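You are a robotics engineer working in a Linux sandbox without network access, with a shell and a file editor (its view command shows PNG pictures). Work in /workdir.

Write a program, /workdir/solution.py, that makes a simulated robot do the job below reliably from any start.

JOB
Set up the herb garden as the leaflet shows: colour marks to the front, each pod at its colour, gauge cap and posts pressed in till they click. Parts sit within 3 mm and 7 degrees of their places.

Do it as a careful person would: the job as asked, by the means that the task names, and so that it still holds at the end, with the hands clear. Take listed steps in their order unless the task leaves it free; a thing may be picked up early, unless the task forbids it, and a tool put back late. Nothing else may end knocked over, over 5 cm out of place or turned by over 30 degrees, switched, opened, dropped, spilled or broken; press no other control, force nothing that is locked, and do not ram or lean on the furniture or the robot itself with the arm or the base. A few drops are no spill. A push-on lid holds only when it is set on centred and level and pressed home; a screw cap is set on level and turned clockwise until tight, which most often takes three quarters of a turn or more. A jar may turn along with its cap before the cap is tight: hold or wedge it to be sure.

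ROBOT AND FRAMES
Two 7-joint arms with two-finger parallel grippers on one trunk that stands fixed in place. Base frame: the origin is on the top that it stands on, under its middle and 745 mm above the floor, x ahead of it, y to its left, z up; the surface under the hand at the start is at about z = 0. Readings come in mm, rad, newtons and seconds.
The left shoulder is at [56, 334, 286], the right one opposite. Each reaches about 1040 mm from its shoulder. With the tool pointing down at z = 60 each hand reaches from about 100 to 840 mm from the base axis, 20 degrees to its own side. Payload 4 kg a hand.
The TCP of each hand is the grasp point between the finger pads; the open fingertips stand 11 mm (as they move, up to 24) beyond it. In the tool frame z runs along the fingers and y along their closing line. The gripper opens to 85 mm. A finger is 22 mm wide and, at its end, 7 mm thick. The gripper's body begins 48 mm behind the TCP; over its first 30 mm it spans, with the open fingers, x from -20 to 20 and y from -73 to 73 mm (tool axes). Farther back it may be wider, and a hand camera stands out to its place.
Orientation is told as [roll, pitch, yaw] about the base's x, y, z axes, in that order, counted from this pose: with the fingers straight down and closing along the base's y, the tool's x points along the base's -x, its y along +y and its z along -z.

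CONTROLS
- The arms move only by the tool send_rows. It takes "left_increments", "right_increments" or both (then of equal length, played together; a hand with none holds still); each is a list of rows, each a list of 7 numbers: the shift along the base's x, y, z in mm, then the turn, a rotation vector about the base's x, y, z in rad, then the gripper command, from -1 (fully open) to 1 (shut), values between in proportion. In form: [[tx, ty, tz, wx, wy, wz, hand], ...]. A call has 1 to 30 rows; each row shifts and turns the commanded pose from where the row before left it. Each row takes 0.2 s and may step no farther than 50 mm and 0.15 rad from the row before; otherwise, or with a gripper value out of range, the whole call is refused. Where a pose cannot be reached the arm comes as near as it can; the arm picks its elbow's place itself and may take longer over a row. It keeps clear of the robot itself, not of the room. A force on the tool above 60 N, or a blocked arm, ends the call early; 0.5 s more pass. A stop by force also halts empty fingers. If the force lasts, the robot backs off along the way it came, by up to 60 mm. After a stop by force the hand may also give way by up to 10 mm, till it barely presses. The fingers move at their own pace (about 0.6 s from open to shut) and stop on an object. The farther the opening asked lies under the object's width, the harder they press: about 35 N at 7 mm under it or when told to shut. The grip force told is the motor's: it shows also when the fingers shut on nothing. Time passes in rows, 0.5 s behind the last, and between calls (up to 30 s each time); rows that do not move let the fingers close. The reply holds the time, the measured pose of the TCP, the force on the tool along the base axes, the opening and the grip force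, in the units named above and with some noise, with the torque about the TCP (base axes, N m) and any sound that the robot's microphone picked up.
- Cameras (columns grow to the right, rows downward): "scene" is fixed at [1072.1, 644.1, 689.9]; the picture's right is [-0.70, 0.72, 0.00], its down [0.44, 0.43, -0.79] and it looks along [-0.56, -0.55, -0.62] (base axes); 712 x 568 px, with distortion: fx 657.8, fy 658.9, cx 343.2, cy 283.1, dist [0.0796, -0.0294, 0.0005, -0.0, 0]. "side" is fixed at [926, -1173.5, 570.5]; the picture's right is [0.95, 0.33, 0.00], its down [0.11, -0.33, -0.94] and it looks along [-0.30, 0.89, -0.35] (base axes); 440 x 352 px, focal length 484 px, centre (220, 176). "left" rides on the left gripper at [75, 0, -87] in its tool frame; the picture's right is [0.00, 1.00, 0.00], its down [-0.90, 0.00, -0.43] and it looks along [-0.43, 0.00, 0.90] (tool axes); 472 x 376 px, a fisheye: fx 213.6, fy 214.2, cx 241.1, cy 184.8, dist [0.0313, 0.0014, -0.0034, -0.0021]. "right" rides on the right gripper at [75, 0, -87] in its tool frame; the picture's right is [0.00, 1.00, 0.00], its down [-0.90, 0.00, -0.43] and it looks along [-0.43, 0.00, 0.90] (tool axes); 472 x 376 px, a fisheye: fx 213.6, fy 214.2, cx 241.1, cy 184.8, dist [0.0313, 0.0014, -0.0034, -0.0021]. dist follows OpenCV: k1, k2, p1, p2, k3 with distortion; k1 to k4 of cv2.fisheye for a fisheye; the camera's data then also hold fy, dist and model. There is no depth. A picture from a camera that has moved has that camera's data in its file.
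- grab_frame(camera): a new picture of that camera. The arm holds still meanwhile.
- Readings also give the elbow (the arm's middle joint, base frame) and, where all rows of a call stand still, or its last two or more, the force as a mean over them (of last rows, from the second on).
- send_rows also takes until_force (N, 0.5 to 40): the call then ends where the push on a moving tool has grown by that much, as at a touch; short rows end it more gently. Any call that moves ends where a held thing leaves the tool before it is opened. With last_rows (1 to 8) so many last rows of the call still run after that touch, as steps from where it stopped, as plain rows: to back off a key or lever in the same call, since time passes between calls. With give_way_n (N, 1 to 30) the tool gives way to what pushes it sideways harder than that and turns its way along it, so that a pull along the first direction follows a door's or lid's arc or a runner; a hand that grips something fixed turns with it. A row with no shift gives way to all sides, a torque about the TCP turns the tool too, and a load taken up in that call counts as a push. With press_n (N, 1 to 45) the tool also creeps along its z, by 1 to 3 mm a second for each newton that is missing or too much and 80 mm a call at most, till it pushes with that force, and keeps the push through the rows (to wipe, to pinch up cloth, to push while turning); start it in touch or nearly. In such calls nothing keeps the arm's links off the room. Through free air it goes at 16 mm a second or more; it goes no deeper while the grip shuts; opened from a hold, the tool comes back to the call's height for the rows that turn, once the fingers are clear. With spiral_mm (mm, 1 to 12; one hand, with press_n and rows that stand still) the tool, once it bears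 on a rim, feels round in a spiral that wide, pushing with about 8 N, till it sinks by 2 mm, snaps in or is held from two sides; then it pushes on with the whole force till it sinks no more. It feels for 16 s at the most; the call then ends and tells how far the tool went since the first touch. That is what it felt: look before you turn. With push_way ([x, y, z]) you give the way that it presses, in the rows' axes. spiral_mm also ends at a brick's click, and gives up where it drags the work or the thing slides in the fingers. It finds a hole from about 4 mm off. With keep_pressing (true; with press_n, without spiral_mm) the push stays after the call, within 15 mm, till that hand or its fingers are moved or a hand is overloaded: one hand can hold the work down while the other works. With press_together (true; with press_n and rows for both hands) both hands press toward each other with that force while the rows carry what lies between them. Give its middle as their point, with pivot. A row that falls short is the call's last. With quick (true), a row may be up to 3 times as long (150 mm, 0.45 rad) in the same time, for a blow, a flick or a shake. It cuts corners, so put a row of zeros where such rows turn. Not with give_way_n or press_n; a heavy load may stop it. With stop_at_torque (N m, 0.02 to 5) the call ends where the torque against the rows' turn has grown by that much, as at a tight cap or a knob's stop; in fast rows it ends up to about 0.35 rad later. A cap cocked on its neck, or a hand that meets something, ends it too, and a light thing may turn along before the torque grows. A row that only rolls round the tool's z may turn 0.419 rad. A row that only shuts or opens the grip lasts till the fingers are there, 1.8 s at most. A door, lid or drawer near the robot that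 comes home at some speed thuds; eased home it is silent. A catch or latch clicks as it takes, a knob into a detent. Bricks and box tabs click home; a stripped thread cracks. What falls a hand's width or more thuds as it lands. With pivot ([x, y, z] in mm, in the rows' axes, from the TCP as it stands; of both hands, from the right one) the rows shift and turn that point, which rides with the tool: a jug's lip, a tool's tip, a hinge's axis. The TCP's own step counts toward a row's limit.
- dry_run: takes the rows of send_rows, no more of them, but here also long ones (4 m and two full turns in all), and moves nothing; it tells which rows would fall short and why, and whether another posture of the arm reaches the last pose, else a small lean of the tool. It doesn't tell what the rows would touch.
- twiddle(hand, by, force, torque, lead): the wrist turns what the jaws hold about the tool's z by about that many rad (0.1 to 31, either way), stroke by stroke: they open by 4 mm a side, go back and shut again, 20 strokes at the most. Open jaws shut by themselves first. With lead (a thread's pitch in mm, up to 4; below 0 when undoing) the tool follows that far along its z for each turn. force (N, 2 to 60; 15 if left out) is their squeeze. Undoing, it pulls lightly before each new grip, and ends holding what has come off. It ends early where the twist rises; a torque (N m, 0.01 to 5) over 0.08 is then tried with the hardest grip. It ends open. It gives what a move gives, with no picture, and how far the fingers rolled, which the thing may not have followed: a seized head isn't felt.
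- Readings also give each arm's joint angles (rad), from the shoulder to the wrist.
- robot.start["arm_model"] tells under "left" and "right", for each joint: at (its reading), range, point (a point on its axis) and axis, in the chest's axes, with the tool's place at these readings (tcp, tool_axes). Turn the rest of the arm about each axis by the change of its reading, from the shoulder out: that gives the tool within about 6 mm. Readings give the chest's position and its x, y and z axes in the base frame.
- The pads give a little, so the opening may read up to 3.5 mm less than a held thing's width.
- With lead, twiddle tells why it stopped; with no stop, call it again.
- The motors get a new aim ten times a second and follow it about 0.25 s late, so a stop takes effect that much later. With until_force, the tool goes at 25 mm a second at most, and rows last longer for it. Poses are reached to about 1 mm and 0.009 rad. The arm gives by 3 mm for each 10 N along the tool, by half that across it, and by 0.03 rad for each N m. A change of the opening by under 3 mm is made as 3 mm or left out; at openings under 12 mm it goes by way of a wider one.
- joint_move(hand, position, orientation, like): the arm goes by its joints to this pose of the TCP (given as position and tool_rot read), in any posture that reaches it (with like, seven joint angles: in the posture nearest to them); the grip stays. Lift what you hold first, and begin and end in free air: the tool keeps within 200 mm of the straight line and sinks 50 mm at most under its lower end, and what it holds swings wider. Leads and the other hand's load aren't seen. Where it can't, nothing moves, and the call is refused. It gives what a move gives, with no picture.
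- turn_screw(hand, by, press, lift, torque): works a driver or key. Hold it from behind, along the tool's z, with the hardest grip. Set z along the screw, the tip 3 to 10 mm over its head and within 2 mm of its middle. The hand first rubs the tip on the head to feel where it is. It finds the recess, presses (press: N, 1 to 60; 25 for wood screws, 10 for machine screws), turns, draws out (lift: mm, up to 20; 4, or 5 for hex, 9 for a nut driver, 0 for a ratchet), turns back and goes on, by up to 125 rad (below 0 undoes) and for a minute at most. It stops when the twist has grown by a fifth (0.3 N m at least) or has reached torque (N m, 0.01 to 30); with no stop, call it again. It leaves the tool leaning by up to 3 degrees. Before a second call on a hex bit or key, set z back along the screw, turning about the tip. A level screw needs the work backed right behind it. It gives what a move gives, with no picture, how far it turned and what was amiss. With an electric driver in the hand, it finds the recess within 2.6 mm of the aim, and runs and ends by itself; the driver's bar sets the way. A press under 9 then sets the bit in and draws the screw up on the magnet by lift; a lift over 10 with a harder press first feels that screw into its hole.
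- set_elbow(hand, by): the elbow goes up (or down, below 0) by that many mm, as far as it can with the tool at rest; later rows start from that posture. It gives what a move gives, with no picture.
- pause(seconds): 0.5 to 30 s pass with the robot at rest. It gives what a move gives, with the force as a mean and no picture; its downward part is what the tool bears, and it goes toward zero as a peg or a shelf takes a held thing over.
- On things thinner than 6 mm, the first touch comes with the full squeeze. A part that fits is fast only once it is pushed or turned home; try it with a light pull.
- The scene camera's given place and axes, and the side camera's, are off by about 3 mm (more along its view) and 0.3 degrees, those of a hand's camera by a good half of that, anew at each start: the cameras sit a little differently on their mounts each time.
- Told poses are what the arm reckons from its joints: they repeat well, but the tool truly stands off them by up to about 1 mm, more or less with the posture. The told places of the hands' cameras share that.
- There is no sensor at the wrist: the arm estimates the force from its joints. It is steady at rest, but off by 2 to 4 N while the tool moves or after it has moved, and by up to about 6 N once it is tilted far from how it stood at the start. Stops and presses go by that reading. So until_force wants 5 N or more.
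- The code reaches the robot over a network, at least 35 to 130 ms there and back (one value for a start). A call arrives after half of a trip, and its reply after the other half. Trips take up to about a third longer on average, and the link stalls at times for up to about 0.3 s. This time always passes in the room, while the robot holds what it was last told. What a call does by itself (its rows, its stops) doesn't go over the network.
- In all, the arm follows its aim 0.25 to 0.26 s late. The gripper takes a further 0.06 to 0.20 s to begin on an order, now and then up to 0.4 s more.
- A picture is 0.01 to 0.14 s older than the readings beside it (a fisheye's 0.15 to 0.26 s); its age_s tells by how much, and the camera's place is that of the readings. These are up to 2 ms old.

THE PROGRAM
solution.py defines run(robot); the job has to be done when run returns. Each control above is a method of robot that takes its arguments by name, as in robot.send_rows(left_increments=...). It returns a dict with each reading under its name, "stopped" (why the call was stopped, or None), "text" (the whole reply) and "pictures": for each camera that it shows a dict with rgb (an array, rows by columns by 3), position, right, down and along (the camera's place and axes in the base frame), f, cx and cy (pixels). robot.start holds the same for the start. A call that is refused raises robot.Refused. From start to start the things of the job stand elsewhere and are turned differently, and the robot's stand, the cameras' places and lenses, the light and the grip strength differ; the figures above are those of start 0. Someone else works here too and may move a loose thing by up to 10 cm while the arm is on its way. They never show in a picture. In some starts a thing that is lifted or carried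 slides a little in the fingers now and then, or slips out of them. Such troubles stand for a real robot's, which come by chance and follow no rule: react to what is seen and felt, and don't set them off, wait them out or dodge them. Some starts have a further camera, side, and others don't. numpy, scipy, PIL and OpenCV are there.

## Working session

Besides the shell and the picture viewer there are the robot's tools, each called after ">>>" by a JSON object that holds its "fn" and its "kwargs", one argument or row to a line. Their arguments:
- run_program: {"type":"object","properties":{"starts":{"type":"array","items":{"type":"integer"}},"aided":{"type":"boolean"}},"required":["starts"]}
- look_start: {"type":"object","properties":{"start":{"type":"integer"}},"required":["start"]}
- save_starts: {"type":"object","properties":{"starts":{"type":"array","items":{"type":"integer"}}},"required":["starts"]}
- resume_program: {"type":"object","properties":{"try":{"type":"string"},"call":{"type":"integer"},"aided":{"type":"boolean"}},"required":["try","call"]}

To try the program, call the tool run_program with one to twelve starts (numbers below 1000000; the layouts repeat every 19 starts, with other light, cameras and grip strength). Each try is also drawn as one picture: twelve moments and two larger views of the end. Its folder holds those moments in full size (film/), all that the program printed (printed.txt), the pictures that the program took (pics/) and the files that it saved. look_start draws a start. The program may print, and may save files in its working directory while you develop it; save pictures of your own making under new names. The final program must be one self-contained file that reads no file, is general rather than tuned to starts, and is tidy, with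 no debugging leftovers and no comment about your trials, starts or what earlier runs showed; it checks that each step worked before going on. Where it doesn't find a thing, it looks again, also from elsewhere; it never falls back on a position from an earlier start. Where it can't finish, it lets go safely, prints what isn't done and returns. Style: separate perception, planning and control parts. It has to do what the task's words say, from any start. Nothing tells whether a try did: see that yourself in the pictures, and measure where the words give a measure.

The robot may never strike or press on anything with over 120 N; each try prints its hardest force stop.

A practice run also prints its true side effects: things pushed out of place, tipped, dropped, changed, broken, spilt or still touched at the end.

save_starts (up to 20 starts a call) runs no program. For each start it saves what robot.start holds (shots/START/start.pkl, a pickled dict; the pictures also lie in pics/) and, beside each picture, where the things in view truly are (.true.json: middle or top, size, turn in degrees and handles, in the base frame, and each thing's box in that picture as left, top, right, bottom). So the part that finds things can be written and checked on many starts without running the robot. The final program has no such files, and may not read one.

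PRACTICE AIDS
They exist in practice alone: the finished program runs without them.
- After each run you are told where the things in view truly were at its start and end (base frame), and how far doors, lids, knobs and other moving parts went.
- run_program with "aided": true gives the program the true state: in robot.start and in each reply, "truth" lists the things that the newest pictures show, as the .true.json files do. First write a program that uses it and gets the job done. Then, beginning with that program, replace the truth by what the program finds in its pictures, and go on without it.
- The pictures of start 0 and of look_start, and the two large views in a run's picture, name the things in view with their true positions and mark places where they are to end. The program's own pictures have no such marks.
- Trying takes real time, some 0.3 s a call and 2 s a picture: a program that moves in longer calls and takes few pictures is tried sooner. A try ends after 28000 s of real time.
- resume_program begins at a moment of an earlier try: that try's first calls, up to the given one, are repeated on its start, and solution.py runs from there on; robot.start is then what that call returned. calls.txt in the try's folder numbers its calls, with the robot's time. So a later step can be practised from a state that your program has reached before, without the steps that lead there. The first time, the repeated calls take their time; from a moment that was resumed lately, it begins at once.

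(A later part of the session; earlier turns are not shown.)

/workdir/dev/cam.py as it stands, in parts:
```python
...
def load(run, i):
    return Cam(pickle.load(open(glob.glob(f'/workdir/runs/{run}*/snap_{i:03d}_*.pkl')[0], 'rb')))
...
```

```bash
cd /workdir && cat src/70_control.py src/80_job.py
```

```text
# ---------------------------------------------------------------------------
# Control
# ---------------------------------------------------------------------------

ROWS_PER_CALL = 30
TOUCH_FORCE = 8.0


class Setback(Exception):
    """A step did not go as planned; it may be tried again after a new look."""


class Arm:
    """One arm with its gripper. `pose` is the measured pose of the TCP and `aim` the commanded one."""

    def __init__(self, robot, name):
        self.robot, self.name = robot, name
        self.linkage = Linkage(robot.start, name)
        self.read(robot.start)
        self.aim, self.asked = self.pose, FULL_OPENING

    def read(self, reply):
        rotation = Rotation.from_euler("xyz", reply[self.name + "_tool_rot"]).as_matrix() @ FINGERS_DOWN
        self.pose = make_pose(reply[self.name + "_position"], rotation)
        self.opening = reply[self.name + "_opening"]
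        self.force = np.array(reply.get(self.name + "_mean force", reply[self.name + "_wrist_force"]), float)
        self.twist = self.linkage.twist_sign * reply[self.name + "_joint angles"][6]

    def rows(self, poses):
        grip = float(np.clip(1 - 2 * self.asked / FULL_OPENING, -1, 1))
        return [[*map(float, (last - first)[:3, 3]), *map(float, turn_between(first, last)), grip]
                for first, last in zip([self.aim, *poses], poses)]

    def send(self, poses, **options):
        """Plays one row for each pose; gives the last reply."""
        for index in range(0, len(poses), ROWS_PER_CALL):
            part = list(poses[index:index + ROWS_PER_CALL])
            reply = self.robot.send_rows(**{self.name + "_increments": self.rows(part)}, **options)
            self.read(reply)
            if reply["stopped"] or "press_n" in options:
                self.aim = make_pose(self.pose[:3, 3], self.aim[:3, :3])
                break
            self.aim = part[-1]
        return reply

    def way(self, corners, shift, angle):
        """Poses from the aim through the corners, gentle at both ends of each leg."""
        poses, first, near = [], self.aim, self.twist
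        for last in corners:
            count = int(np.ceil(self.linkage.steps(first, last, shift, angle, near)))
            sizes = np.r_[0.5, np.ones(max(count - 1, 0)), 0.5]
            poses += list(self.linkage.line(first, last, np.cumsum(sizes) / sizes.sum(), near))
            first, near = last, self.linkage.twist(last, near if count < 3 else 0.0)
        return poses

    def resync(self):
        if np.linalg.norm((self.aim - self.pose)[:3, 3]) > 2.5:
            self.aim = make_pose(self.pose[:3, 3], self.aim[:3, :3])
        if np.linalg.norm(turn_between(self.aim, self.pose)) > 0.016:
            self.aim = make_pose(self.aim[:3, 3], self.pose[:3, :3])

    def can_follow(self, corners):
        poses = self.way(corners, 400, 0.8)
        return "fall short" not in self.robot.dry_run(**{self.name + "_increments": self.rows(poses)})["text"]

    def travel(self, corners, shift=45.0, angle=0.14):
        self.resync()
        poses = self.way(corners, shift, angle)
        reply = self.send(poses + poses[-1:])
        if reply["stopped"]:
            raise Setback(f"the {self.name} arm was stopped on its way")
        if np.linalg.norm((self.pose - corners[-1])[:3, 3]) > 6 or np.linalg.norm(turn_between(self.pose, corners[-1])) > 0.05:
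            self.aim = self.pose
            raise Setback(f"the {self.name} arm fell short")

    def shift(self, offset, step=15.0, **options):
        count = int(np.linalg.norm(offset) / step) + 1
        return self.send([shifted(self.aim, offset * (index + 1) / count) for index in range(count)], **options)

    def lower(self, depth, force=TOUCH_FORCE):
        """Goes down by `depth` or till it touches; tells whether it touched."""
        return bool(self.shift(-UP * depth, 5.0, until_force=force)["stopped"])

    def press(self, force, rows=3, spiral=None):
        options = {} if spiral is None else {"spiral_mm": spiral}
        return self.send([self.aim] * rows, press_n=force, push_way=[0, 0, -1], **options)

    def set_opening(self, opening):
        self.asked = min(opening, FULL_OPENING)
        return self.send([self.aim])

    def settle(self, goal, probes, tolerance, tries=5):
        """Corrects the aim till the probes (points in the tool frame) are where the goal puts them."""
        for attempt in range(tries + 1):
            misses = transform(goal, probes) - transform(self.pose, probes)
            miss = np.linalg.norm(misses[:, :2], axis=1).max()
            if miss < tolerance * (1 + 0.15 * attempt) or attempt == tries:
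                return miss
            rotation = turn_between(self.pose, goal)
            spread = np.linalg.norm((misses - misses.mean(0))[:, :2], axis=1).max()
            if np.linalg.norm(rotation) < 0.012:
                rotation = rotation * UP * (spread > tolerance / 2)
            lever = transform(self.pose, probes).mean(0) - self.pose[:3, 3]
            offset = (misses.mean(0) - np.cross(rotation, lever)) * (1.0 if miss > 2 else 0.7)
            target = make_pose(self.aim[:3, 3] + offset, turn(rotation) @ self.aim[:3, :3])
            self.send(self.way([target], 15, 0.08))


class Cameras:
    """Takes pictures, with the robot masked out and the mounts as far as they are calibrated."""

    def __init__(self, robot, arms):
        self.robot, self.arms = robot, arms
        pictures = robot.start["pictures"]
        self.fixed = [name for name in pictures if name not in arms]
        self.mounts = {name: np.eye(4) for name in pictures}
        self.in_tool = {name: inverse(arm.pose) @ told_pose(pictures[name]) for name, arm in arms.items()}
        self.woods = {}
        self.first_views = [self.view(name, picture) for name, picture in pictures.items()]

    def view(self, name, picture):
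        view = View(picture, self.mounts[name])
        for arm in self.arms.values():
            if arm.name == name:
                arm.pose = view.told @ inverse(self.in_tool[name])
                for block in hand_blocks(arm.opening):
                    view.hide(transform(arm.pose, block))
            else:
                balls = hand_balls(arm.opening)
                view.hide_balls(ball_centres(arm.pose, balls), balls[:, 3])
        if name not in self.woods:
            self.woods[name] = wood_colour(view, np.mean([arm.pose[:3, 3] for arm in self.arms.values()], 0))
        view.wood = self.woods[name]
        return view

    def take(self, name):
        return self.view(name, self.robot.grab_frame(camera=name)["pictures"][name])


# ---------------------------------------------------------------------------
# The job
# ---------------------------------------------------------------------------

@dataclass
class Seat:
    """A part's place in the tank's frame. From `entry` above it the part first meets what it goes into."""
    name: str
    x: float
    z: float
    entry: float
    push: float = 10.0
    clicks: bool = False


def leaflet_steps(colours):
    return ([Seat("deck", 0, LEDGE_HEIGHT, 8), Seat("float", 0, 6, 80), Seat("cap", 0, 70, 30, 10, True)]
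            + [Seat("basket", x, 38, 32) for x in HOLE_XS]
            + [Seat(colour + " pod", x, 40, 43) for x, colour in zip(HOLE_XS, colours)]
            + [Seat("dome", x, 70, 24) for x in HOLE_XS]
            + [Seat("post", x, 50, 20, 10, True) for x in POST_XS] + [Seat("lamp", 0, 214, 12)])


HOVER = 8.0
SURVEY_HEIGHT = 370.0
UNSEEN = Shape([Box(900, 1700, 0, 185)], round=False)


class Job:
    def __init__(self, robot):
        self.arms = {name: Arm(robot, name) for name in ("left", "right")}
        self.cameras = Cameras(robot, self.arms)
        self.scene = Scene()
        self.calibrated = set()
        self.held = None

    # -- moving and looking

    def obstacles(self, *but):
        """The known things; while some are missing, also all the room that they could stand in."""
        bodies = self.scene.bodies(self.held, *but)
        if self.scene.missing():
            bodies.append(Body("unseen", UNSEEN, level_pose(550, 0, 0)))
        return bodies

    def balls(self, arm):
        balls = hand_balls(arm.opening)
        if self.held and self.held.parent is arm:
            return with_load(balls, self.held.shape, self.held.local)
        return balls

    def go(self, arm, goals):
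        """Takes the hand to the first of the goals that it has a clear way to."""
        for goal in goals[:6]:
            route = plan_route(arm.linkage, arm.pose, goal, self.balls(arm), self.obstacles(), arm.twist)
            if route is None:
                continue
            if np.linalg.norm((goal - arm.pose)[:3, 3]) > 120:
                self.make_room(arm, route)
                if not arm.can_follow(route):
                    continue
            return arm.travel(route)
        raise Setback(f"the {arm.name} arm has no clear way")

    def make_room(self, arm, route):
        idle = next(other for other in self.arms.values() if other is not arm)
        poses = np.array(arm.way(route, 80, 0.5))
        busy = np.concatenate([ball_centres(poses, self.balls(arm)[::5]), arm.linkage.links(poses)[:, 6:]], 1)
        parking = plan_parking(idle.linkage, idle.pose, busy.reshape(-1, 3), self.obstacles())
        if parking is not None and np.linalg.norm((parking - idle.pose)[:3, 3]) > 10:
            idle.travel(plan_route(idle.linkage, idle.pose, parking, self.balls(idle), self.obstacles(), idle.twist) or [parking])

    def nearest_arm(self, point):
        return min(self.arms.values(), key=lambda arm: np.linalg.norm((arm.linkage.shoulder - point)[:2]))

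    def look_at(self, arm, target, height=SURVEY_HEIGHT, twist=None):
        eye = self.cameras.in_tool[arm.name][:3, 3]
        self.go(arm, plan_vantages(arm.linkage, arm.pose, eye, target, height, self.obstacles(), twist))
        return self.cameras.take(arm.name)

    def calibrate(self, arm):
        target = self.scene.tank.pose[:3, 3]
        twists = np.array([-1.7, 0.0, 1.7]) * (1 if arm.twist < 0 else -1)
        views = [self.look_at(arm, target, 310, twist) for twist in twists]
        mount = self.scene.calibrate(views)
        if mount is None:
            raise Setback("the tank is not where it was")
        self.cameras.mounts[arm.name] = mount
        self.calibrated.add(arm.name)
        return views

    def survey(self, spot, offsets=((30, -70), (30, 70), (-130, 110), (-130, -110))):
        arm = self.nearest_arm(spot)
        if arm.name not in self.calibrated:
            self.calibrate(arm)
        ahead = unit((spot - arm.linkage.shoulder) * [1, 1, 0])
        views = [self.look_at(arm, spot * [1, 1, 0] + along * ahead + across * np.cross(UP, ahead), twist=0.0)
                 for along, across in offsets]
        views += [self.cameras.take(name) for name in self.cameras.fixed[:1]]
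        self.scene.search(views, around(spot, 270))
        return views

    def prepare(self):
        scene, cameras = self.scene, self.cameras
        scene.find_leaflet(cameras.first_views)
        scene.find_tank(cameras.first_views)
        views = self.calibrate(self.nearest_arm(scene.tank.pose[:3, 3]))
        for name in cameras.fixed:
            views.append(cameras.take(name))
            cameras.mounts[name] = scene.calibrate_fixed(views[-1])
        masked = [view.without(scene.bodies()) for view in views]
        pods = [pose[:3, 3] for colour in POD_COLOURS for _, pose in scan(masked, pod_pattern(colour), TRAY_FLOOR, count=1)]
        decks = [pose[:3, 3] for _, pose in scan(masked, DECK_PATTERN, 12, turning=True, count=1)]
        views += self.survey(decks[0], ((20, -60), (-20, 60)))
        deck_views = views[-3:]
        views += self.survey(np.median(pods, 0))
        scene.find_front(views)
        deck = next(body for body in scene.loose if body.shape is DECK)
        return leaflet_steps(scene.mark_colours(deck, deck_views))

    # -- taking and setting down

    def goal(self, seat):
        return self.scene.tank.pose @ level_pose(seat.x, 0, seat.z)

    def choose(self, seat):
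        linkages = {name: arm.linkage for name, arm in self.arms.items()}
        options = []
        for part in self.scene.loose:
            if part.name == seat.name:
                transfers = plan_transfers(linkages, part, self.goal(seat), seat.entry, self.obstacles(part))
                options += [(part, transfer) for transfer in transfers[:10]]
        for part, transfer in sorted(options, key=lambda option: option[1].cost + 0.5 * (option[1].hand not in self.calibrated)):
            balls = with_load(hand_balls(part.shape.width), part.shape, inverse(transfer.grip))
            hover = shifted(transfer.goal @ transfer.grip, UP * (seat.entry + HOVER))
            if plan_route(linkages[transfer.hand], part.pose @ transfer.grip, hover, balls, self.obstacles(part)):
                return part, transfer
        raise Setback(f"no way to bring a {seat.name}")

    def pick(self, arm, part, grip):
        shape, eye = part.shape, self.cameras.in_tool[arm.name][:3, 3]
        arm.asked = FULL_OPENING
        self.go(arm, plan_overlooks(arm.linkage, part.pose @ grip, eye, part, self.obstacles()))
        views = [self.cameras.take(arm.name)]
        if not self.scene.refine(part, views):
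            raise Setback(f"the {part.name} is not where it was")
        rise = shape.height - shape.grip_height + 22
        self.go(arm, [shifted(part.pose @ grip, UP * rise)])
        views.append(self.cameras.take(arm.name))
        if not self.scene.refine(part, views):
            raise Setback(f"the {part.name} is not where it was")
        arm.asked = min(shape.width + APPROACH_ROOM, FULL_OPENING)
        grasp = (level_pose(*part.pose[:3, 3], yaw_of(part.pose)) if shape.round else part.pose) @ grip
        arm.travel([shifted(grasp, UP * (rise - 12))])
        if arm.lower(rise - 12):
            raise Setback(f"the fingers met something beside the {part.name}")
        arm.settle(grasp, [[0, 0, 0]], 0.7, 2)
        arm.set_opening(shape.width - shape.squeeze)
        part.attach(arm)
        part.local[1, 3] = inverse(grip)[1, 3]
        self.held = part
        arm.shift(UP * 25, 9)

    def place(self, arm, part, seat, goal):
        shape, scene = part.shape, self.scene
        goal = inverse(scene.tank.pose) @ goal

        def seated_tool(rise):
            return shifted(scene.tank.pose @ goal @ inverse(part.local), UP * rise)

        self.go(arm, [seated_tool(seat.entry + HOVER)])
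        view = self.cameras.take(arm.name)
        scene.track_held(part, view, arm.pose)
        scene.track_garden(view, seat.x)
        ends = [[0, 0, 0]] if shape.round else [[-140, 0, 0], [140, 0, 0]]
        arm.travel([seated_tool(seat.entry + 3)])
        arm.settle(seated_tool(seat.entry + 3), transform(part.local, ends), 0.5)
        arm.lower(seat.entry + 6)
        if (inverse(scene.tank.pose) @ part.pose)[2, 3] - seat.z > 2 + 3 * seat.clicks:
            arm.press(seat.push, spiral=4)
        self.cameras.take(arm.name)
        arm.set_opening(shape.width + RELEASE_ROOM)
        part.attach(scene.tank)
        part.local = goal
        scene.loose.remove(part)
        scene.installed.append(part)
        self.held = None
        if shape is DECK:
            scene.tank.shape = GARDEN
        arm.shift(UP * (shape.height - shape.grip_height + 22))
        if seat.clicks:
            arm.set_opening(0)
            rotation = arm.aim[:3, :3]
            top = transform(part.pose, UP * shape.height)
            arm.travel([make_pose(top + UP * 6 - rotation[:, 2] * tip_depth(0), rotation)])
            arm.lower(14)
            for _ in range(24):
                arm.shift(-UP * 0.8)
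                if arm.force[2] > 48:
                    break
            arm.shift(UP * 35)
        arm.asked = FULL_OPENING
        arm.shift(UP * 15)
        self.cameras.take(arm.name)

    def install(self, seat):
        part, transfer = self.choose(seat)
        arm = self.arms[transfer.hand]
        if arm.name not in self.calibrated:
            self.calibrate(arm)
        self.pick(arm, part, transfer.grip)
        self.place(arm, part, seat, transfer.goal)


def run(robot):
    job = Job(robot)
    for seat in job.prepare():
        job.install(seat)
```

```bash
cd /workdir && cat dev/wrap.py dev/load.py dev/build.sh dev/ed.py dev/t2.py; cat dev/cfg.json; ls runs; ls runs/008_start0 | head -30
```

```text
# ---- development wrapper (never part of the final program)
import pickle, time, json, os, traceback
np.set_printoptions(precision=2, suppress=True, linewidth=220)
_cfg = json.load(open('/workdir/dev/cfg.json')) if os.path.exists('/workdir/dev/cfg.json') else {}
_G = {'calls': 0, 'pics': 0, 'job': None, 'truth': None, 't': 0}
def _log(*a):
    with open('log.txt', 'a') as f: print(*a, file=f)
def _p(P):
    return f"{P[:3,3].round(1)} yaw {np.degrees(yaw_of(P)):.2f} tilt {(P[:2,2]*1000).round()}"
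def _rel(P):
    j = _G['job']; return _p(inverse(j.scene.tank.pose) @ P)
class _Robot:
    def __init__(s, r): s._r = r; s.Refused = r.Refused; s.start = r.start
    def __getattr__(s, n):
        f = getattr(s._r, n)
        def call(**k):
            r = f(**k); _G['calls'] += 1
            if r.get('truth'): _G['truth'] = r['truth']
            _G['t'] = r.get('time_s', _G['t'])
            if n == 'send_rows':
                h = 'left' if 'left_increments' in k else 'right'; rows = np.array(k[h + '_increments']); o = {a: b for a, b in k.items() if 'increments' not in a and a != 'push_way'}
                extra = {a: b for a, b in r.items() if not a.startswith(('left_', 'right_', 'chest', 'stopped', 'left joints', 'right joints')) and a not in ('text', 'pictures', 'time_s', 'truth')}
                st = r['stopped']; st = '' if not st else 'TOUCH' if 'as much as was asked' in st else 'STOP ' + st
                _log(f"   #{_G['calls']} t{_G['t']} {h[0]} n{len(rows)} d{rows[:,:3].sum(0).round(1)} w{(rows[:,3:6].sum(0)*1000).round()} {o or ''} -> {r[h+'_position']} F{np.round(r.get(h+'_mean force', r[h+'_wrist_force']),1)} o{r[h+'_opening']}/{r[h+'_grip_force']} {st} {extra or ''}")
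            elif n == 'dry_run':
                if 'short' in r['text']: _log('   dry', r['text'][:200])
            elif n == 'grab_frame':
                if 'heard' in r: _log('   heard in picture call', r['heard'])
            else: _log(f"   #{_G['calls']}", n, k, r['text'][:300])
            return r
        return call
def _wrap(cls, name, after=None, before=None):
    f = cls.__dict__[name]; static = isinstance(f, staticmethod); f = f.__func__ if static else f
    def g(*a, **k):
        if before: before(*a, **k)
        r = f(*a, **k)
        if after:
            try: after(r, *a, **k)
            except Exception: _log('wrapper:', traceback.format_exc())
        return r
    setattr(cls, name, staticmethod(g) if static else g)
def _bodies(j): return [(b.name, next(n for n, v in globals().items() if v is b.shape), b.pose, b is j.held) for b in j.scene.bodies()]
def _take(v, cams, name):
    _G['pics'] += 1; j = _G['job']; v.tag = _G['pics']
    d = dict(v.__dict__); d['_maps'] = {}; d['image'] = v.image.astype(np.float16)
    pickle.dump({'view': d, 'name': name, 'bodies': _bodies(j), 'truth': _G['truth'], 'tools': {h: (a.pose, a.opening) for h, a in j.arms.items()}}, open(f'v{v.tag:03d}.pkl', 'wb'))
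    _log(f"  pic {v.tag} {name} #{_G['calls']}")
_wrap(Cameras, 'take', _take)
def _truth_rel(names=None):
    T = _G['truth']
    if not T: return ''
    tk = [t for t in T if t['name'] == 'herb garden tank']
    if not tk: return ''
    P = level_pose(*tk[0]['centre'][:2], 0, np.radians(tk[0]['yaw'])); out = [f"tank {tk[0]['centre']} {tk[0]['yaw']}"]
    for t in T:
        q = transform(inverse(P), t['centre'])
        if t is not tk[0] and abs(q[0]) < 170 and abs(q[1]) < 60: out.append(f"{t['name']} {q[:2].round(1)} z{t['foot_top_z']} tilt{t['tilt']}")
    return '; '.join(out)
def _save(r, job, seat):
    _G['step'] = _G.get('step', 0) + 1
    _log(' truth:', _truth_rel())
    for a in job.arms.values(): a.robot = None
    rb = job.cameras.robot; job.cameras.robot = None; fv = job.cameras.first_views; job.cameras.first_views = []
    class P(pickle.Pickler):
        def persistent_id(s, o):
            if isinstance(o, Shape): return ('S', next(n for n, v in globals().items() if v is o))
            if isinstance(o, type) and o.__name__ in globals() and globals()[o.__name__] is o and o.__module__ == Job.__module__: return ('C', o.__name__)
    P(open(f"state{_G['step']:02d}.pkl", 'wb')).dump((job, _G['seats'], _G['step']))
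    for a in job.arms.values(): a.robot = rb
    job.cameras.robot = rb; job.cameras.first_views = fv
    _log(f" saved state {_G['step']} at call {_G['calls']}")
def _restore(path, robot):
    class U(pickle.Unpickler):
        def persistent_load(s, i): return globals()[i[1]]
    job, seats, step = U(open(path, 'rb')).load()
    for a in job.arms.values(): a.robot = robot
    job.cameras.robot = robot; _G.update(job=job, seats=seats, step=step)
    return job, seats, step
_wrap(Job, '__init__', before=lambda j, r: _G.update(job=j))
_wrap(Job, 'install', _save, lambda j, seat: _log(f"== {seat} t{_G['t']} cpu {time.process_time():.0f}"))
def _prepared(r, j):
    _G['seats'] = r; _log('tank', _p(j.scene.tank.pose), 'stripes', getattr(j.scene, 'stripes', None), 'missing', j.scene.missing(), [s.name for s in r[7:11]])
    for b in j.scene.loose: _log('  ', b.name, _p(b.pose))
    _G['step'] = -1; _save(r, j, None)
_wrap(Job, 'prepare', _prepared)
_wrap(Scene, 'search', lambda r, s, *a, **k: _log(' search', getattr(s, 'debug', None), s.__dict__.pop('debug', None) and ''))
_wrap(Scene, 'calibrate', lambda r, s, v: _log(' calib', None if r is None else (r[:3, 3].round(2), (Rotation.from_matrix(r[:3, :3]).as_rotvec() * 1000).round(1)), 'tank', _p(s.tank.pose)))
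_wrap(Scene, 'refine', lambda r, s, part, views: _log('  refine', r, part.name, _p(part.pose)))
_wrap(Scene, 'track_garden', lambda r, s, *a, **k: _log(f'  garden {r.support:.2f}/{r.count}', _p(r.pose)))
_wrap(Scene, 'track_held', lambda r, s, part, view, tool: _log(f'  held {r.support:.2f}/{r.count} moved', (inverse(tool) @ r.pose - _G['loc'])[:3, 3].round(1), (turn_between(_G['loc'], inverse(tool) @ r.pose) * 1000).round()), lambda s, part, view, tool: _G.update(loc=inverse(tool) @ part.pose))
_wrap(Job, 'choose', lambda r, j, seat: _log(' choose', r[0].name, r[0].pose[:3, 3].round(), r[1].hand, f'pitch {np.arcsin(np.hypot(*r[1].grip[:2,2])):.1f} cost {r[1].cost:.1f}'))
def _heldrel(r, *a, **k):
    j = _G['job']
    if j.held is not None and np.linalg.norm((j.held.pose - j.scene.tank.pose)[:2, 3]) < 170: _log('    part in tank frame', _rel(j.held.pose), '' if isinstance(r, dict) else r)
for _n in ('lower', 'press', 'settle'): _wrap(Arm, _n, _heldrel)
_run = run
def run(robot):
    robot = _Robot(robot)
    try:
        if _cfg.get('state'):
            job, seats, step = _restore(_cfg['state'], robot)
            if hasattr(job, 'work'): job.work(leaflet_steps([s.name.split()[0] for s in seats[7:11]])[step:_cfg.get('until')])
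            else:
                for seat in leaflet_steps([s.name.split()[0] for s in seats[7:11]])[step:_cfg.get('until')]: job.install(seat)
        else: _run(robot)
    except Exception:
        _log(traceback.format_exc()); print(traceback.format_exc()[-600:])
    _log(f"end t{_G['t']} cpu {time.process_time():.0f}")
import sys,pickle,glob,time,json
for f in sorted(glob.glob('/workdir/src/[0-9]*.py')): exec(compile(open(f).read(),f,'exec'))
np.set_printoptions(precision=2,suppress=True,linewidth=200)
def overlay(shape,pose,v,size=360,others=(),pad=6):
    o=Outline(shape,pose,v,others)
    if len(o.pixels)==0: return np.zeros((size,size,3),np.uint8)
    gap,w=o.match(1.5)
    lo,hi=o.pixels.min(0)-pad,o.pixels.max(0)+pad; c=(lo+hi)/2; s=size/(hi-lo).max()
    A=np.array([[s,0,size/2-s*c[0]],[0,s,size/2-s*c[1]]])
    im=cv2.warpAffine((255*(v.image[...,::-1].clip(0,255)/255)**0.7*(0.6+0.4*v.free[...,None])).astype(np.uint8),A,(size,size),flags=cv2.INTER_CUBIC)
    for p,g,ww in zip(o.pixels,gap,w):
        q=(p*s+A[:,2]); cv2.circle(im,(int(q[0]*16),int(q[1]*16)),16,(0,255,0) if abs(g)<.7 and ww>.15 else (0,0,255),-1,cv2.LINE_AA,4)
    return im
def sheet(ims,cols,name='/workdir/tmp/a.png'):
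    ims=list(ims)
    while len(ims)%cols: ims.append(ims[0]*0)
    cv2.imwrite(name,np.vstack([np.hstack(ims[i:i+cols]) for i in range(0,len(ims),cols)]))
def shot(i):
    s = pickle.load(open(f'/workdir/shots/{i}/start.pkl', 'rb')); d = {}
    for c in s['pictures']:
        for o in json.load(open(f'/workdir/shots/{i}/pics/000_{c}.true.json'))['things']: d[(o['name'], tuple(o['centre']))] = o
    return s, list(d.values())
def revive(d):
    v=View.__new__(View); v.__dict__.update(d); v._maps={}; return v
def views(run):
    o=pickle.load(open(glob.glob(f'/workdir/runs/{run}/views.pkl')[0],'rb'))
    return {k:([revive(d) for d in vs] if k not in('truth','calhand') else vs) for k,vs in o.items()}
def pic(v,size=(472,376)):
    return cv2.resize((255*(v.image[...,::-1].clip(0,255)/255)**0.8*(0.55+0.45*v.free[...,None])+np.array([60,0,0])*(1-v.free[...,None])).clip(0,255).astype(np.uint8),size,interpolation=cv2.INTER_AREA)
def V(run,i):
    o=pickle.load(open(glob.glob(f'/workdir/runs/{run}/v{i:03d}.pkl')[0],'rb')); v=revive(o['view']); v.image=v.image.astype(np.float32)
    v.bodies=[Body(n,globals()[s],p) for n,s,p,h in o['bodies']]; v.held=next((b for b,x in zip(v.bodies,o['bodies']) if x[3]),None); v.truth=o['truth']; v.tools=o['tools']; v.name=o['name']
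    return v
#!/bin/bash
# usage: build.sh [dev files...]
cd /workdir; cat src/[0-9]*.py "$@" > solution.py; python -c "import ast;ast.parse(open('solution.py').read())" && wc -l solution.py
def sub(f,a,b,n=1):
    p='/workdir/src/'+f if not f.startswith('/') else f; s=open(p).read()
    assert s.count(a)>=1,('not found',f,a[:60]); assert n==0 or s.count(a)==n,('count',s.count(a),f,a[:60])
    open(p,'w').write(s.replace(a,b))
def cut(f,a,b,new):
    p='/workdir/src/'+f; s=open(p).read(); i=s.index(a); j=s.index(b,i+1) if b else len(s)
    open(p,'w').write(s[:i]+new+s[j:])
exec(open('dev/load.py').read())
import re
run='008_start0'; L=open(f'runs/{run}/log.txt').read().split('== ')[1:]
ims=[]
Z={'float':6,'cap':70,'basket':38,'dome':70,'post':51.5,'lamp':215,'deck':62}
for blk in L:
    name=re.search("name='([^']*)'",blk).group(1); x=float(re.search("x=([-0-9.]*)",blk).group(1)); n=int(re.findall(r'pic (\d+)',blk)[-1])
    v=V(run,n); sc=Scene(); sc.tank=v.bodies[0]; sc.leaflet=v.bodies[1]
    ins=[b for b in v.bodies[2:] if sc.tank.distance(b.pose[:3,3]*[1,1,0]+UP*30)<0]; 
    for b in ins: b.attach(sc.tank)
    sc.installed=ins; part=ins[-1]; g=sc.track_garden(v,x)
    part.local[2,3]=Z.get(name,41); others=[b for b in sc.bodies(part) if b.shape is not DECK and not (part.shape in(CAP,) and b.shape is FLOAT) and not(part.shape is DOME and b.shape in(POD,BASKET))]
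    if name=='deck': others=[]
    fr=make_pose(transform(part.pose,UP*part.shape.height))
    f=fit_shape(part.shape,part.pose,[v],(.4,.4,3,.02,.02,1e-6 if part.shape.round else .003),others,fr,reaches=(5,3,2,1.5))
    d=inverse(part.pose)@f.pose; es=slide_to_edges(part.shape,f.pose,[v],1,1,others)[0]; o=Outline(part.shape,f.pose,v,others)
    print(name,f'garden {g.support:.2f}/{g.count} part {f.support:.2f}/{f.count} share {o.share:.2f} edge {es:.2f} top moved',(transform(d,UP*part.shape.height)-UP*part.shape.height).round(1),f'lean {lean_of(d):.3f} col {pattern_score([v],KINDS[name].pattern,f.pose):.2f}')
    ims.append(overlay(part.shape,f.pose,v,300,others,pad=25))
sheet(ims,6)
{}
002_start13
003_start0
004_start0
005_start0
006_start13
006_start16
006_start7
007_start0
008_start0
calls.txt
film
film.png
log.txt
pics
printed.txt
solution.py
state00.pkl
state01.pkl
state02.pkl
state03.pkl
state04.pkl
state05.pkl
state06.pkl
state07.pkl
state08.pkl
state09.pkl
state10.pkl
state11.pkl
state12.pkl
state13.pkl
state14.pkl
state15.pkl
state16.pkl
state17.pkl
state18.pkl
v001.pkl
v002.pkl
v003.pkl
v004.pkl
```

View /workdir/start0/pics/000_scene.png

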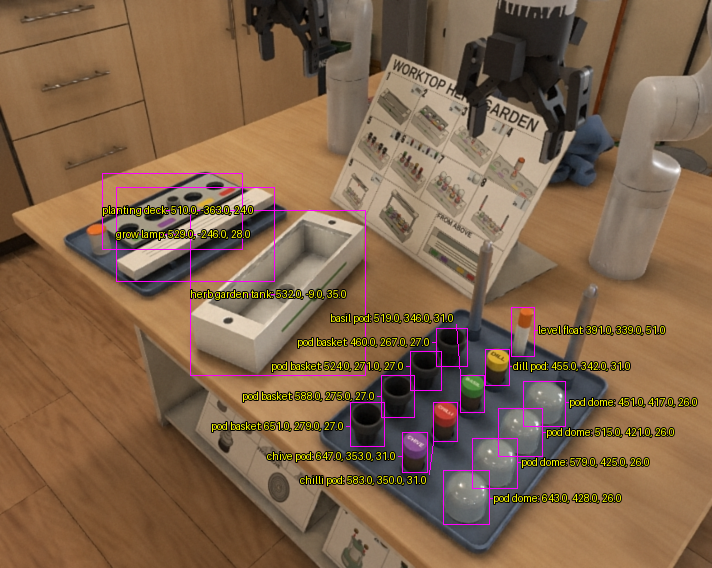

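```bash
cd /workdir && grep -n "^==" runs/008_start0/log.txt | cut -c1-130; awk '/^== Seat\(name=.basket., x=-47/,/^== Seat\(name=.basket., x=47/' runs/008_start0/log.txt | cut -c1-190 | grep -v truth
```

```text
54:== Seat(name='deck', x=0, z=62.0, entry=8, push=10.0, clicks=False) t53.0 cpu 26
86:== Seat(name='float', x=0, z=6, entry=80, push=10.0, clicks=False) t91.2 cpu 27
114:== Seat(name='cap', x=0, z=70, entry=30, push=10, clicks=True) t119.7 cpu 28
171:== Seat(name='basket', x=-104.0, z=38, entry=32, push=10.0, clicks=False) t169.9 cpu 29
201:== Seat(name='basket', x=-47.0, z=38, entry=32, push=10.0, clicks=False) t195.5 cpu 30
233:== Seat(name='basket', x=47.0, z=38, entry=32, push=10.0, clicks=False) t221.3 cpu 31
261:== Seat(name='basket', x=104.0, z=38, entry=32, push=10.0, clicks=False) t243.7 cpu 31
289:== Seat(name='green pod', x=-104.0, z=40, entry=43, push=10.0, clicks=False) t266.3 cpu 32
318:== Seat(name='purple pod', x=-47.0, z=40, entry=43, push=10.0, clicks=False) t290.1 cpu 33
346:== Seat(name='yellow pod', x=47.0, z=40, entry=43, push=10.0, clicks=False) t313.5 cpu 33
373:== Seat(name='red pod', x=104.0, z=40, entry=43, push=10.0, clicks=False) t337.0 cpu 34
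400:== Seat(name='dome', x=-104.0, z=70, entry=24, push=10.0, clicks=False) t359.0 cpu 35
429:== Seat(name='dome', x=-47.0, z=70, entry=24, push=10.0, clicks=False) t389.6 cpu 36
461:== Seat(name='dome', x=47.0, z=70, entry=24, push=10.0, clicks=False) t432.4 cpu 37
491:== Seat(name='dome', x=104.0, z=70, entry=24, push=10.0, clicks=False) t474.3 cpu 38
521:== Seat(name='post', x=-148.5, z=50, entry=20, push=10, clicks=True) t503.3 cpu 38
579:== Seat(name='post', x=148.5, z=50, entry=20, push=10, clicks=True) t552.5 cpu 39
636:== Seat(name='lamp', x=0, z=214, entry=12, push=10.0, clicks=False) t602.3 cpu 40
== Seat(name='basket', x=-47.0, z=38, entry=32, push=10.0, clicks=False) t195.5 cpu 30
 choose basket [587. 274.   4.] left pitch 0.0 cost 4.2
   #152 t198.7 l n10 d[-102.1  225.2  -13.2] w[  -2.   -0. 1043.]  -> [527.9, 240.0, 129.4] F[ 0.8 -1.  -1.1] o84.8/0.0  
  pic 37 left #153
  refine True basket [587.6 273.8   4.7] yaw -0.00 tilt [-0.  0.]
   #154 t200.3 l n4 d[ 58.7  33.4 -36.1] w[0. 0. 0.]  -> [586.6, 273.5, 93.0] F[-0.3 -1.3 -2.3] o84.8/0.1  
  pic 38 left #155
  refine True basket [587.9 273.7   4.8] yaw 0.00 tilt [-0.  0.]
   #156 t201.7 l n3 d[  0.3  -0.1 -11.9] w[0. 0. 0.]  -> [587.2, 273.4, 81.3] F[ 0.3  0.3 -0.1] o56.8/0.1  
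   #157 t203.3 l n5 d[  0.   0. -21.] w[0. 0. 0.] {'until_force': 8.0} -> [587.0, 273.5, 60.2] F[ 0.6 -0.7 -0.6] o56.8/0.0  
   #158 t204.2 l n2 d[0.6 0.2 0.4] w[ 0. -0. -0.]  -> [587.0, 273.5, 60.9] F[ 0.6 -0.8 -0.8] o57.2/0.1  
   #159 t205.2 l n2 d[ 0.6  0.2 -0. ] w[-0.  0.  0.]  -> [588.5, 273.5, 60.8] F[ 0.3 -0.5 -0.7] o57.2/0.1  
   #160 t206.2 l n1 d[0. 0. 0.] w[0. 0. 0.]  -> [588.5, 273.5, 60.8] F[ 0.4 -0.5 -0.6] o42.8/16.9  
   #161 t207.4 l n3 d[ 0.  0. 25.] w[0. 0. 0.]  -> [588.0, 273.7, 86.3] F[ 0.3 -1.1 -2.3] o42.8/19.9  
   #163 t211.0 l n14 d[ -12.3 -274.3   47.7] w[   5.   -4. -260.]  -> [576.6, -0.6, 132.6] F[ 0.3  0.6 -2. ] o42.8/20.1  
  pic 39 left #164
  held 0.56/131 moved [-0.   0.2 -0.1] [-0. -0. -0.]
  garden 0.84/598 [530.9 -12.5  -0.1] yaw -164.93 tilt [-0.  1.]
   #165 t212.3 l n3 d[-0.   0.2 -5.2] w[ 0. -0. -2.]  -> [575.8, -0.1, 127.8] F[ 2.  -1.2 -2.1] o42.8/20.8  
   #166 t213.3 l n2 d[0.7 0.1 0.7] w[-0. -0. -0.]  -> [576.8, -0.8, 128.7] F[ 2.  -0.5 -1.7] o42.8/21.0  
   #167 t214.3 l n2 d[-0.   0.6  0. ] w[ 0. -0. -0.]  -> [576.7, 0.7, 128.5] F[ 2.2 -0.8 -0.8] o42.8/19.8  
   #168 t215.3 l n2 d[ 0.1 -0.5  0.2] w[-0. -0.  0.]  -> [576.8, 0.6, 128.5] F[ 2.2 -0.9 -0.9] o42.8/20.0  
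    part in tank frame [-47.2  -0.5  72.7] yaw 150.38 tilt [-1. -0.] 0.5933893310717434
   #169 t217.9 l n8 d[  0.   0. -38.] w[0. 0. 0.] {'until_force': 8.0} -> [577.5, -0.2, 94.6] F[-0.1  0.8 -0.2] o42.8/20.3 TOUCH 
    part in tank frame [-47.6   0.4  38.8] yaw 150.38 tilt [-1. -0.] True
  pic 40 left #170
   #171 t219.0 l n1 d[0. 0. 0.] w[0. 0. 0.]  -> [577.5, -0.2, 94.5] F[ 0.1  0.7 -0.6] o52.0/0.0  
   #172 t220.3 l n3 d[ 0.  0. 33.] w[0. 0. 0.]  -> [576.8, -0.1, 127.8] F[ 0.  -0.9 -2.6] o52.0/0.2  
   #173 t221.3 l n2 d[ 0.  0. 15.] w[0. 0. 0.]  -> [577.2, 0.0, 142.9] F[ 0.3 -0.4 -2.2] o84.8/0.1  
  pic 41 left #174
 saved state 5 at call 174
== Seat(name='basket', x=47.0, z=38, entry=32, push=10.0, clicks=False) t221.3 cpu 31
```

View /workdir/runs/008_start0/film.png

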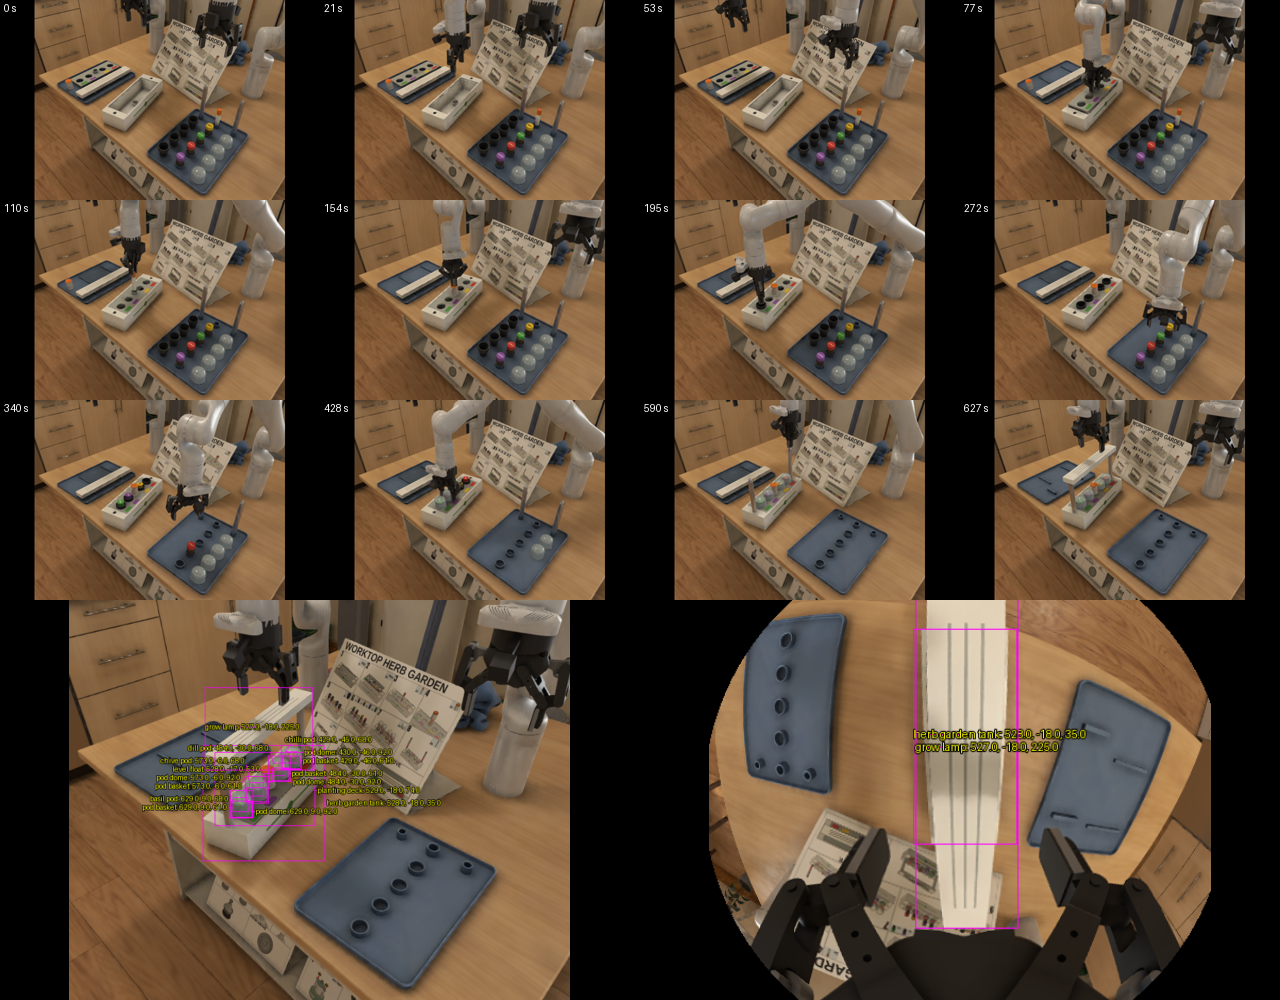

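```bash
cd /workdir && grep -E "^==|d\[ 0.  0. 25.\]|held |garden |part in tank" runs/008_start0/log.txt | sed -E 's/.*(o[0-9.]+\/[0-9.]+).*/\1/; s/Seat\(name=(.[a-z ]*.).*/\1/; s/ yaw.*tilt/ tilt/; s/part in tank frame//; s/  +/ /g; s/(0\.[0-9]{2})[0-9]+/\1/' | tr '\n' ' ' | sed 's/==/\n==/g' | cut -c1-330; sed -n 1,8p runs/008_start0/calls.txt | cut -c1-200; cat runs/008_start0/printed.txt | head
```

```text
== 'deck' o25.2/34.4  held 0.85/511 moved [-0.2 -0.3 -0. ] [ 2. -2. -1.]  garden 0.79/507 [534.1 -10.3 -0.3] tilt [-1. 1.]  [-0.3 -0.2 73. ] tilt [-1. -3.] 0.52  [-1. -0.1 65.9] tilt [12. -3.] True o25.2/34.6  [ 2.5 2.2 60.8] tilt [-9. 14.]  
== 'float' o18.0/20.2  held 0.70/71 moved [-0. 0.2 0. ] [-1. -1. 0.]  garden 0.88/824 [531. -11.8 -0.3] tilt [-0. 1.]  [-0.1 -0. 88.9] tilt [ 7. -2.] 0.07  [-0.4 -0.2 6.1] tilt [ 7. -4.] False 
== 'cap' o32.4/34.0  held 0.42/65 moved [-0. -0.1 -0. ] [ 0. -0. -0.]  garden 0.86/795 [532.7 -12.5 -0.2] tilt [-1. 1.]  [ 0.3 -0.1 102.3] tilt [-1. 1.] 0.33  [-0.1 -0.4 70. ] tilt [1. 2.] False 
== 'basket' o42.8/20.0  held 0.56/131 moved [0.2 0.3 0.1] [-1. 0. 0.]  garden 0.84/451 [531. -12.6 -0. ] tilt [-0. 1.]  [-103.7 -0.1 72.7] tilt [1. 1.] 0.35  [-104.1 -0.2 38.9] tilt [1. 1.] True 
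== 'basket' o42.8/19.9  held 0.56/131 moved [-0. 0.2 -0.1] [-0. -0. -0.]  garden 0.84/598 [530.9 -12.5 -0.1] tilt [-0. 1.]  [-47.2 -0.5 72.7] tilt [-1. -0.] 0.59  [-47.6 0.4 38.8] tilt [-1. -0.] True 
== 'basket' o42.8/19.9  held 0.53/131 moved [0.1 0.2 0.1] [-0. 1. -0.]  garden 0.82/577 [531.1 -12.2 -0.2] tilt [-0. 1.]  [46.7 0.1 72.2] tilt [4. 2.] 0.28  [46.9 -0.1 39.1] tilt [4. 2.] True 
== 'basket' o42.0/17.0  held 0.56/126 moved [0. 0.2 0. ] [-0. 0. -0.]  garden 0.86/493 [531. -11.9 -0.3] tilt [0. 1.]  [104. -0.2 73.1] tilt [4. 1.] 0.26  [104.2 0.2 39. ] tilt [4. 1.] True 
== 'green pod' o28.4/19.9  held 0.82/89 moved [0.1 0.3 0.1] [-1. 0. -0.]  garden 0.76/425 [531. -12. -0.2] tilt [0. 1.]  [-103.4 0.2 85.9] tilt [-2. 2.] 0.56  [-104. 0.7 41.2] tilt [ 1. -1.] False 
== 'purple pod' o28.4/20.3  held 0.86/88 moved [-0.1 0.2 -0. ] [-0. -0. -0.]  garden 0.85/534 [530.7 -12.2 -0.2] tilt [1. 1.]  [-46.7 -0.3 86.3] tilt [ 3. -2.] 0.42  [-47.2 0.7 40.7] tilt [ 3. -4.] False 
== 'yellow pod' o28.4/20.0  held 0.82/90 moved [-0.1 0.2 -0.1] [-0. -1. 0.]  garden 0.85/525 [530.8 -12.1 -0.2] tilt [1. 1.]  [46.7 0.1 86.2] tilt [1. 0.] 0.29  [46.2 0.1 41.3] tilt [1. 0.] False 
== 'red pod' o28.0/20.2  held 0.67/89 moved [0.1 0.2 0.1] [-0. 1. 0.]  garden 0.82/484 [530.8 -11.9 -0.3] tilt [1. 1.]  [103.9 0.3 86.2] tilt [-1. -3.] 0.29  [103.7 0.5 41.3] tilt [-1. -3.] True 
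== 'dome' o47.2/5.4  held 0.59/64 moved [-0. 0.1 -0. ] [-0. -0. 0.]  garden 0.71/399 [530.8 -12.5 -0.2] tilt [1. 1.]  [-104.1 -0.2 95.8] tilt [ 2. -4.] 0.25  [-104.3 0.3 72.9] tilt [3. 0.] True o48.0/11.5  [-106.7 -0.7 62.3] tilt [-9. 1.]  
== 'dome' o47.6/8.4  held 0.45/65 moved [-0. 0. 0.] [-0. -0. 0.]  garden 0.68/569 [530.1 -12.3 -0.2] tilt [1. 1.]  [-46.6 0.5 97.5] tilt [ 0. -4.] 0.62  [-47.7 0.8 73.4] tilt [ 0. -4.] True  [-47.9 4.3 58.7] tilt [17. -6.]  
== 'dome' o47.2/5.3  held 0.35/66 moved [0.1 0.1 0.1] [-0. 1. 0.]  garden 0.76/520 [531. -15.4 -0.4] tilt [1. 1.]  [47.5 0. 96.5] tilt [-5. -1.] 0.45  [47.2 0.3 72.2] tilt [-3. -1.] True  [46.6 2.3 57.8] tilt [11. 1.]  
== 'dome' o47.2/5.0  held 0.47/66 moved [-0. 0. -0.] [-0. -0. 0.]  garden 0.68/446 [531.5 -17.4 -0.5] tilt [1. 1.]  [104.5 0.1 96.8] tilt [1. 5.] 0.48  [105.5 0.3 68.9] tilt [-2. 3.] False 
== 'post' o18.4/25.4  held 0.56/63 moved [0.2 0.4 0.1] [-1. 1. -0.]  garden 0.95/212 [527.5 -18.9 -0.5] tilt [2. 1.]  [-148.1 0.1 72.8] tilt [3. 1.] 0.32  [-149. 0.8 52.8] tilt [ 5. -1.] False 
== 'post' o18.0/23.1  held 0.53/81 moved [0.1 0.1 0. ] [-0. 1. 0.]  garden 0.78/433 [527.3 -18.3 -0.5] tilt [2. 1.]  [148.2 -0.2 73.4] tilt [5. 3.] 0.36  [148.3 -0. 52.1] tilt [3. 4.] True 
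== 'lamp' o48.0/34.5  held 0.97/300 moved [-0. -0.3 0.1] [ 0. -1. 1.]  garden 0.00/0 [527.3 -18.3 -0.5] tilt [2. 1.]  [ 0.3 -0.1 227.9] tilt [-1. -1.] 0.38  [ -1.2 0.3 214.7] tilt [-3. -3.] True 
1 4.7 s dry_run
2 6.8 s send_rows
3 6.9 s grab_frame
4 10.6 s send_rows
5 10.7 s grab_frame
6 14.3 s send_rows
7 14.4 s grab_frame
8 14.6 s grab_frame
```

```bash
cd /workdir && awk '/^== Seat\(name=.cap/,/^== Seat\(name=.basket., x=-104/' runs/008_start0/log.txt | cut -c1-170 | grep -v truth | sed -n '18,52p'; python - <<'E'
import json
d=json.load(open('/workdir/shots/0/pics/000_scene.true.json'))
print(d['things'][0]); print(d['things'][3]); print(d.keys())
E
```

```text
  garden 0.86/795 [532.7 -12.5  -0.2] yaw -165.02 tilt [-1.  1.]
   #94 t140.0 r n3 d[ 1.8 -0.6 -4.9] w[-0. -0. -3.]  -> [532.6, -12.1, 147.3] F[ 0.4 -0.5 -0.6] o32.4/34.1  
    part in tank frame [  0.3  -0.1 102.3] yaw -164.79 tilt [-1.  1.] 0.3308933280939039
   #95 t142.2 r n8 d[  0.   0. -36.] w[0. 0. 0.] {'until_force': 8.0} -> [532.9, -11.8, 115.0] F[-0.7 -0.8  4.8] o32.4/34.4  
    part in tank frame [-0.1 -0.4 70. ] yaw -164.79 tilt [1. 2.] False
  pic 30 right #96
   #97 t143.7 r n1 d[0. 0. 0.] w[0. 0. 0.]  -> [532.8, -11.7, 114.9] F[-0.1 -0.2  0.1] o41.2/0.0  
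   #98 t145.1 r n4 d[ 0.  0. 46.] w[0. 0. 0.]  -> [532.5, -12.1, 157.9] F[ 0.  -0.8 -0.5] o41.2/0.0  
   #99 t146.3 r n1 d[0. 0. 0.] w[0. 0. 0.]  -> [532.4, -12.1, 157.4] F[ 0.7 -0.5 -1.3] o0.0/19.6  
   #100 t147.5 r n3 d[ -0.2  -0.2 -12.2] w[0. 0. 0.]  -> [532.2, -12.5, 145.3] F[ 1.3  0.8 -0.6] o0.0/19.9  
   #101 t148.7 r n3 d[  0.   0. -14.] w[0. 0. 0.] {'until_force': 8.0} -> [532.5, -12.1, 141.1] F[0.  1.  0.3] o0.0/25.4 TOUCH 
   #102 t149.5 r n1 d[ 0.   0.  -0.8] w[0. 0. 0.]  -> [532.6, -12.1, 141.0] F[-0.3  0.5  2. ] o0.0/25.2  
   #103 t150.2 r n1 d[ 0.   0.  -0.8] w[0. 0. 0.]  -> [532.3, -12.3, 141.0] F[0.2 1.2 4.1] o0.0/24.7  
   #104 t151.1 r n1 d[ 0.   0.  -0.8] w[0. 0. 0.]  -> [532.5, -12.2, 141.0] F[-0.4  0.2  4. ] o0.0/24.8  
   #105 t151.8 r n1 d[ 0.   0.  -0.8] w[0. 0. 0.]  -> [532.7, -12.0, 141.0] F[-1.  -0.1  5.6] o0.0/25.0  
   #106 t152.6 r n1 d[ 0.   0.  -0.8] w[0. 0. 0.]  -> [532.6, -12.1, 140.9] F[0.  0.2 6.4] o0.0/24.6  
   #107 t153.4 r n1 d[ 0.   0.  -0.8] w[0. 0. 0.]  -> [532.6, -12.1, 140.9] F[-0.2  0.1  8.1] o0.0/24.7  
   #108 t154.2 r n1 d[ 0.   0.  -0.8] w[0. 0. 0.]  -> [532.6, -12.1, 140.9] F[-0.5 -0.1  9.4] o0.0/25.0  
   #109 t155.0 r n1 d[ 0.   0.  -0.8] w[0. 0. 0.]  -> [532.6, -12.1, 140.9] F[-0.6 -0.1  9.5] o0.0/25.0  
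   #110 t155.8 r n1 d[ 0.   0.  -0.8] w[0. 0. 0.]  -> [532.7, -12.1, 140.9] F[-1.  -0.4 11.1] o0.0/25.5  
   #111 t156.6 r n1 d[ 0.   0.  -0.8] w[0. 0. 0.]  -> [532.8, -12.0, 140.8] F[-1.5 -0.8 12.6] o0.0/25.0  
   #112 t157.4 r n1 d[ 0.   0.  -0.8] w[0. 0. 0.]  -> [532.8, -12.0, 140.8] F[-1.9 -1.  14.2] o0.0/24.5  
   #113 t158.2 r n1 d[ 0.   0.  -0.8] w[0. 0. 0.]  -> [532.8, -12.0, 140.8] F[-2.  -1.1 14.3] o0.0/24.7  
   #114 t159.0 r n1 d[ 0.   0.  -0.8] w[0. 0. 0.]  -> [532.9, -11.9, 140.8] F[-2.5 -1.3 15.9] o0.0/24.6  
   #115 t159.8 r n1 d[ 0.   0.  -0.8] w[0. 0. 0.]  -> [532.9, -11.9, 140.8] F[-3.  -1.7 17.4] o0.0/24.3  
   #116 t160.6 r n1 d[ 0.   0.  -0.8] w[0. 0. 0.]  -> [533.0, -11.9, 140.7] F[-3.4 -2.  19. ] o0.0/24.7  
   #117 t161.4 r n1 d[ 0.   0.  -0.8] w[0. 0. 0.]  -> [533.0, -11.8, 140.7] F[-3.8 -2.3 20.4] o0.0/24.9  
   #118 t162.2 r n1 d[ 0.   0.  -0.8] w[0. 0. 0.]  -> [533.3, -11.9, 140.6] F[-3.7 -2.3 20.5] o0.0/25.0  
   #119 t163.0 r n1 d[ 0.   0.  -0.8] w[0. 0. 0.]  -> [533.5, -11.9, 140.5] F[-4.  -2.6 21.9] o0.0/25.4  
   #120 t163.8 r n1 d[ 0.   0.  -0.8] w[0. 0. 0.]  -> [533.7, -11.9, 140.4] F[-3.8 -3.5 23.4] o0.0/24.8  
   #121 t164.6 r n1 d[ 0.   0.  -0.8] w[0. 0. 0.]  -> [533.7, -11.9, 140.4] F[-3.7 -3.5 23.5] o0.0/24.7  
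   #122 t165.4 r n1 d[ 0.   0.  -0.8] w[0. 0. 0.]  -> [534.0, -11.9, 140.3] F[-3.9 -3.8 24.8] o0.0/25.3  
   #123 t166.2 r n1 d[ 0.   0.  -0.8] w[0. 0. 0.]  -> [533.0, -11.9, 139.7] F[-4.2 -3.8 25.7] o0.0/24.3  {'heard': 'snap'}
   #124 t167.0 r n1 d[ 0.   0.  -0.8] w[0. 0. 0.]  -> [533.1, -11.9, 139.7] F[-5.2 -4.3 27. ] o0.0/25.1  
   #125 t167.8 r n1 d[ 0.   0.  -0.8] w[0. 0. 0.]  -> [533.1, -11.9, 139.7] F[-5.8 -4.7 28.6] o0.0/25.3  
{'name': 'herb garden tank', 'centre': [532.0, -9.0, 35.0], 'size': [330.0, 112.0, 70.0], 'yaw': -165.0, 'tilt': 0, 'foot_top_z': [0.0, 70.0], 'box': [190, 210, 365, 375]}
{'name': 'pod basket', 'centre': [651.0, 279.0, 27.0], 'size': [43.0, 43.0, 45.0], 'yaw': 93.0, 'tilt': 0, 'foot_top_z': [4.0, 49.0], 'box': [350, 402, 384, 446]}
dict_keys(['time_s', 'things'])
```

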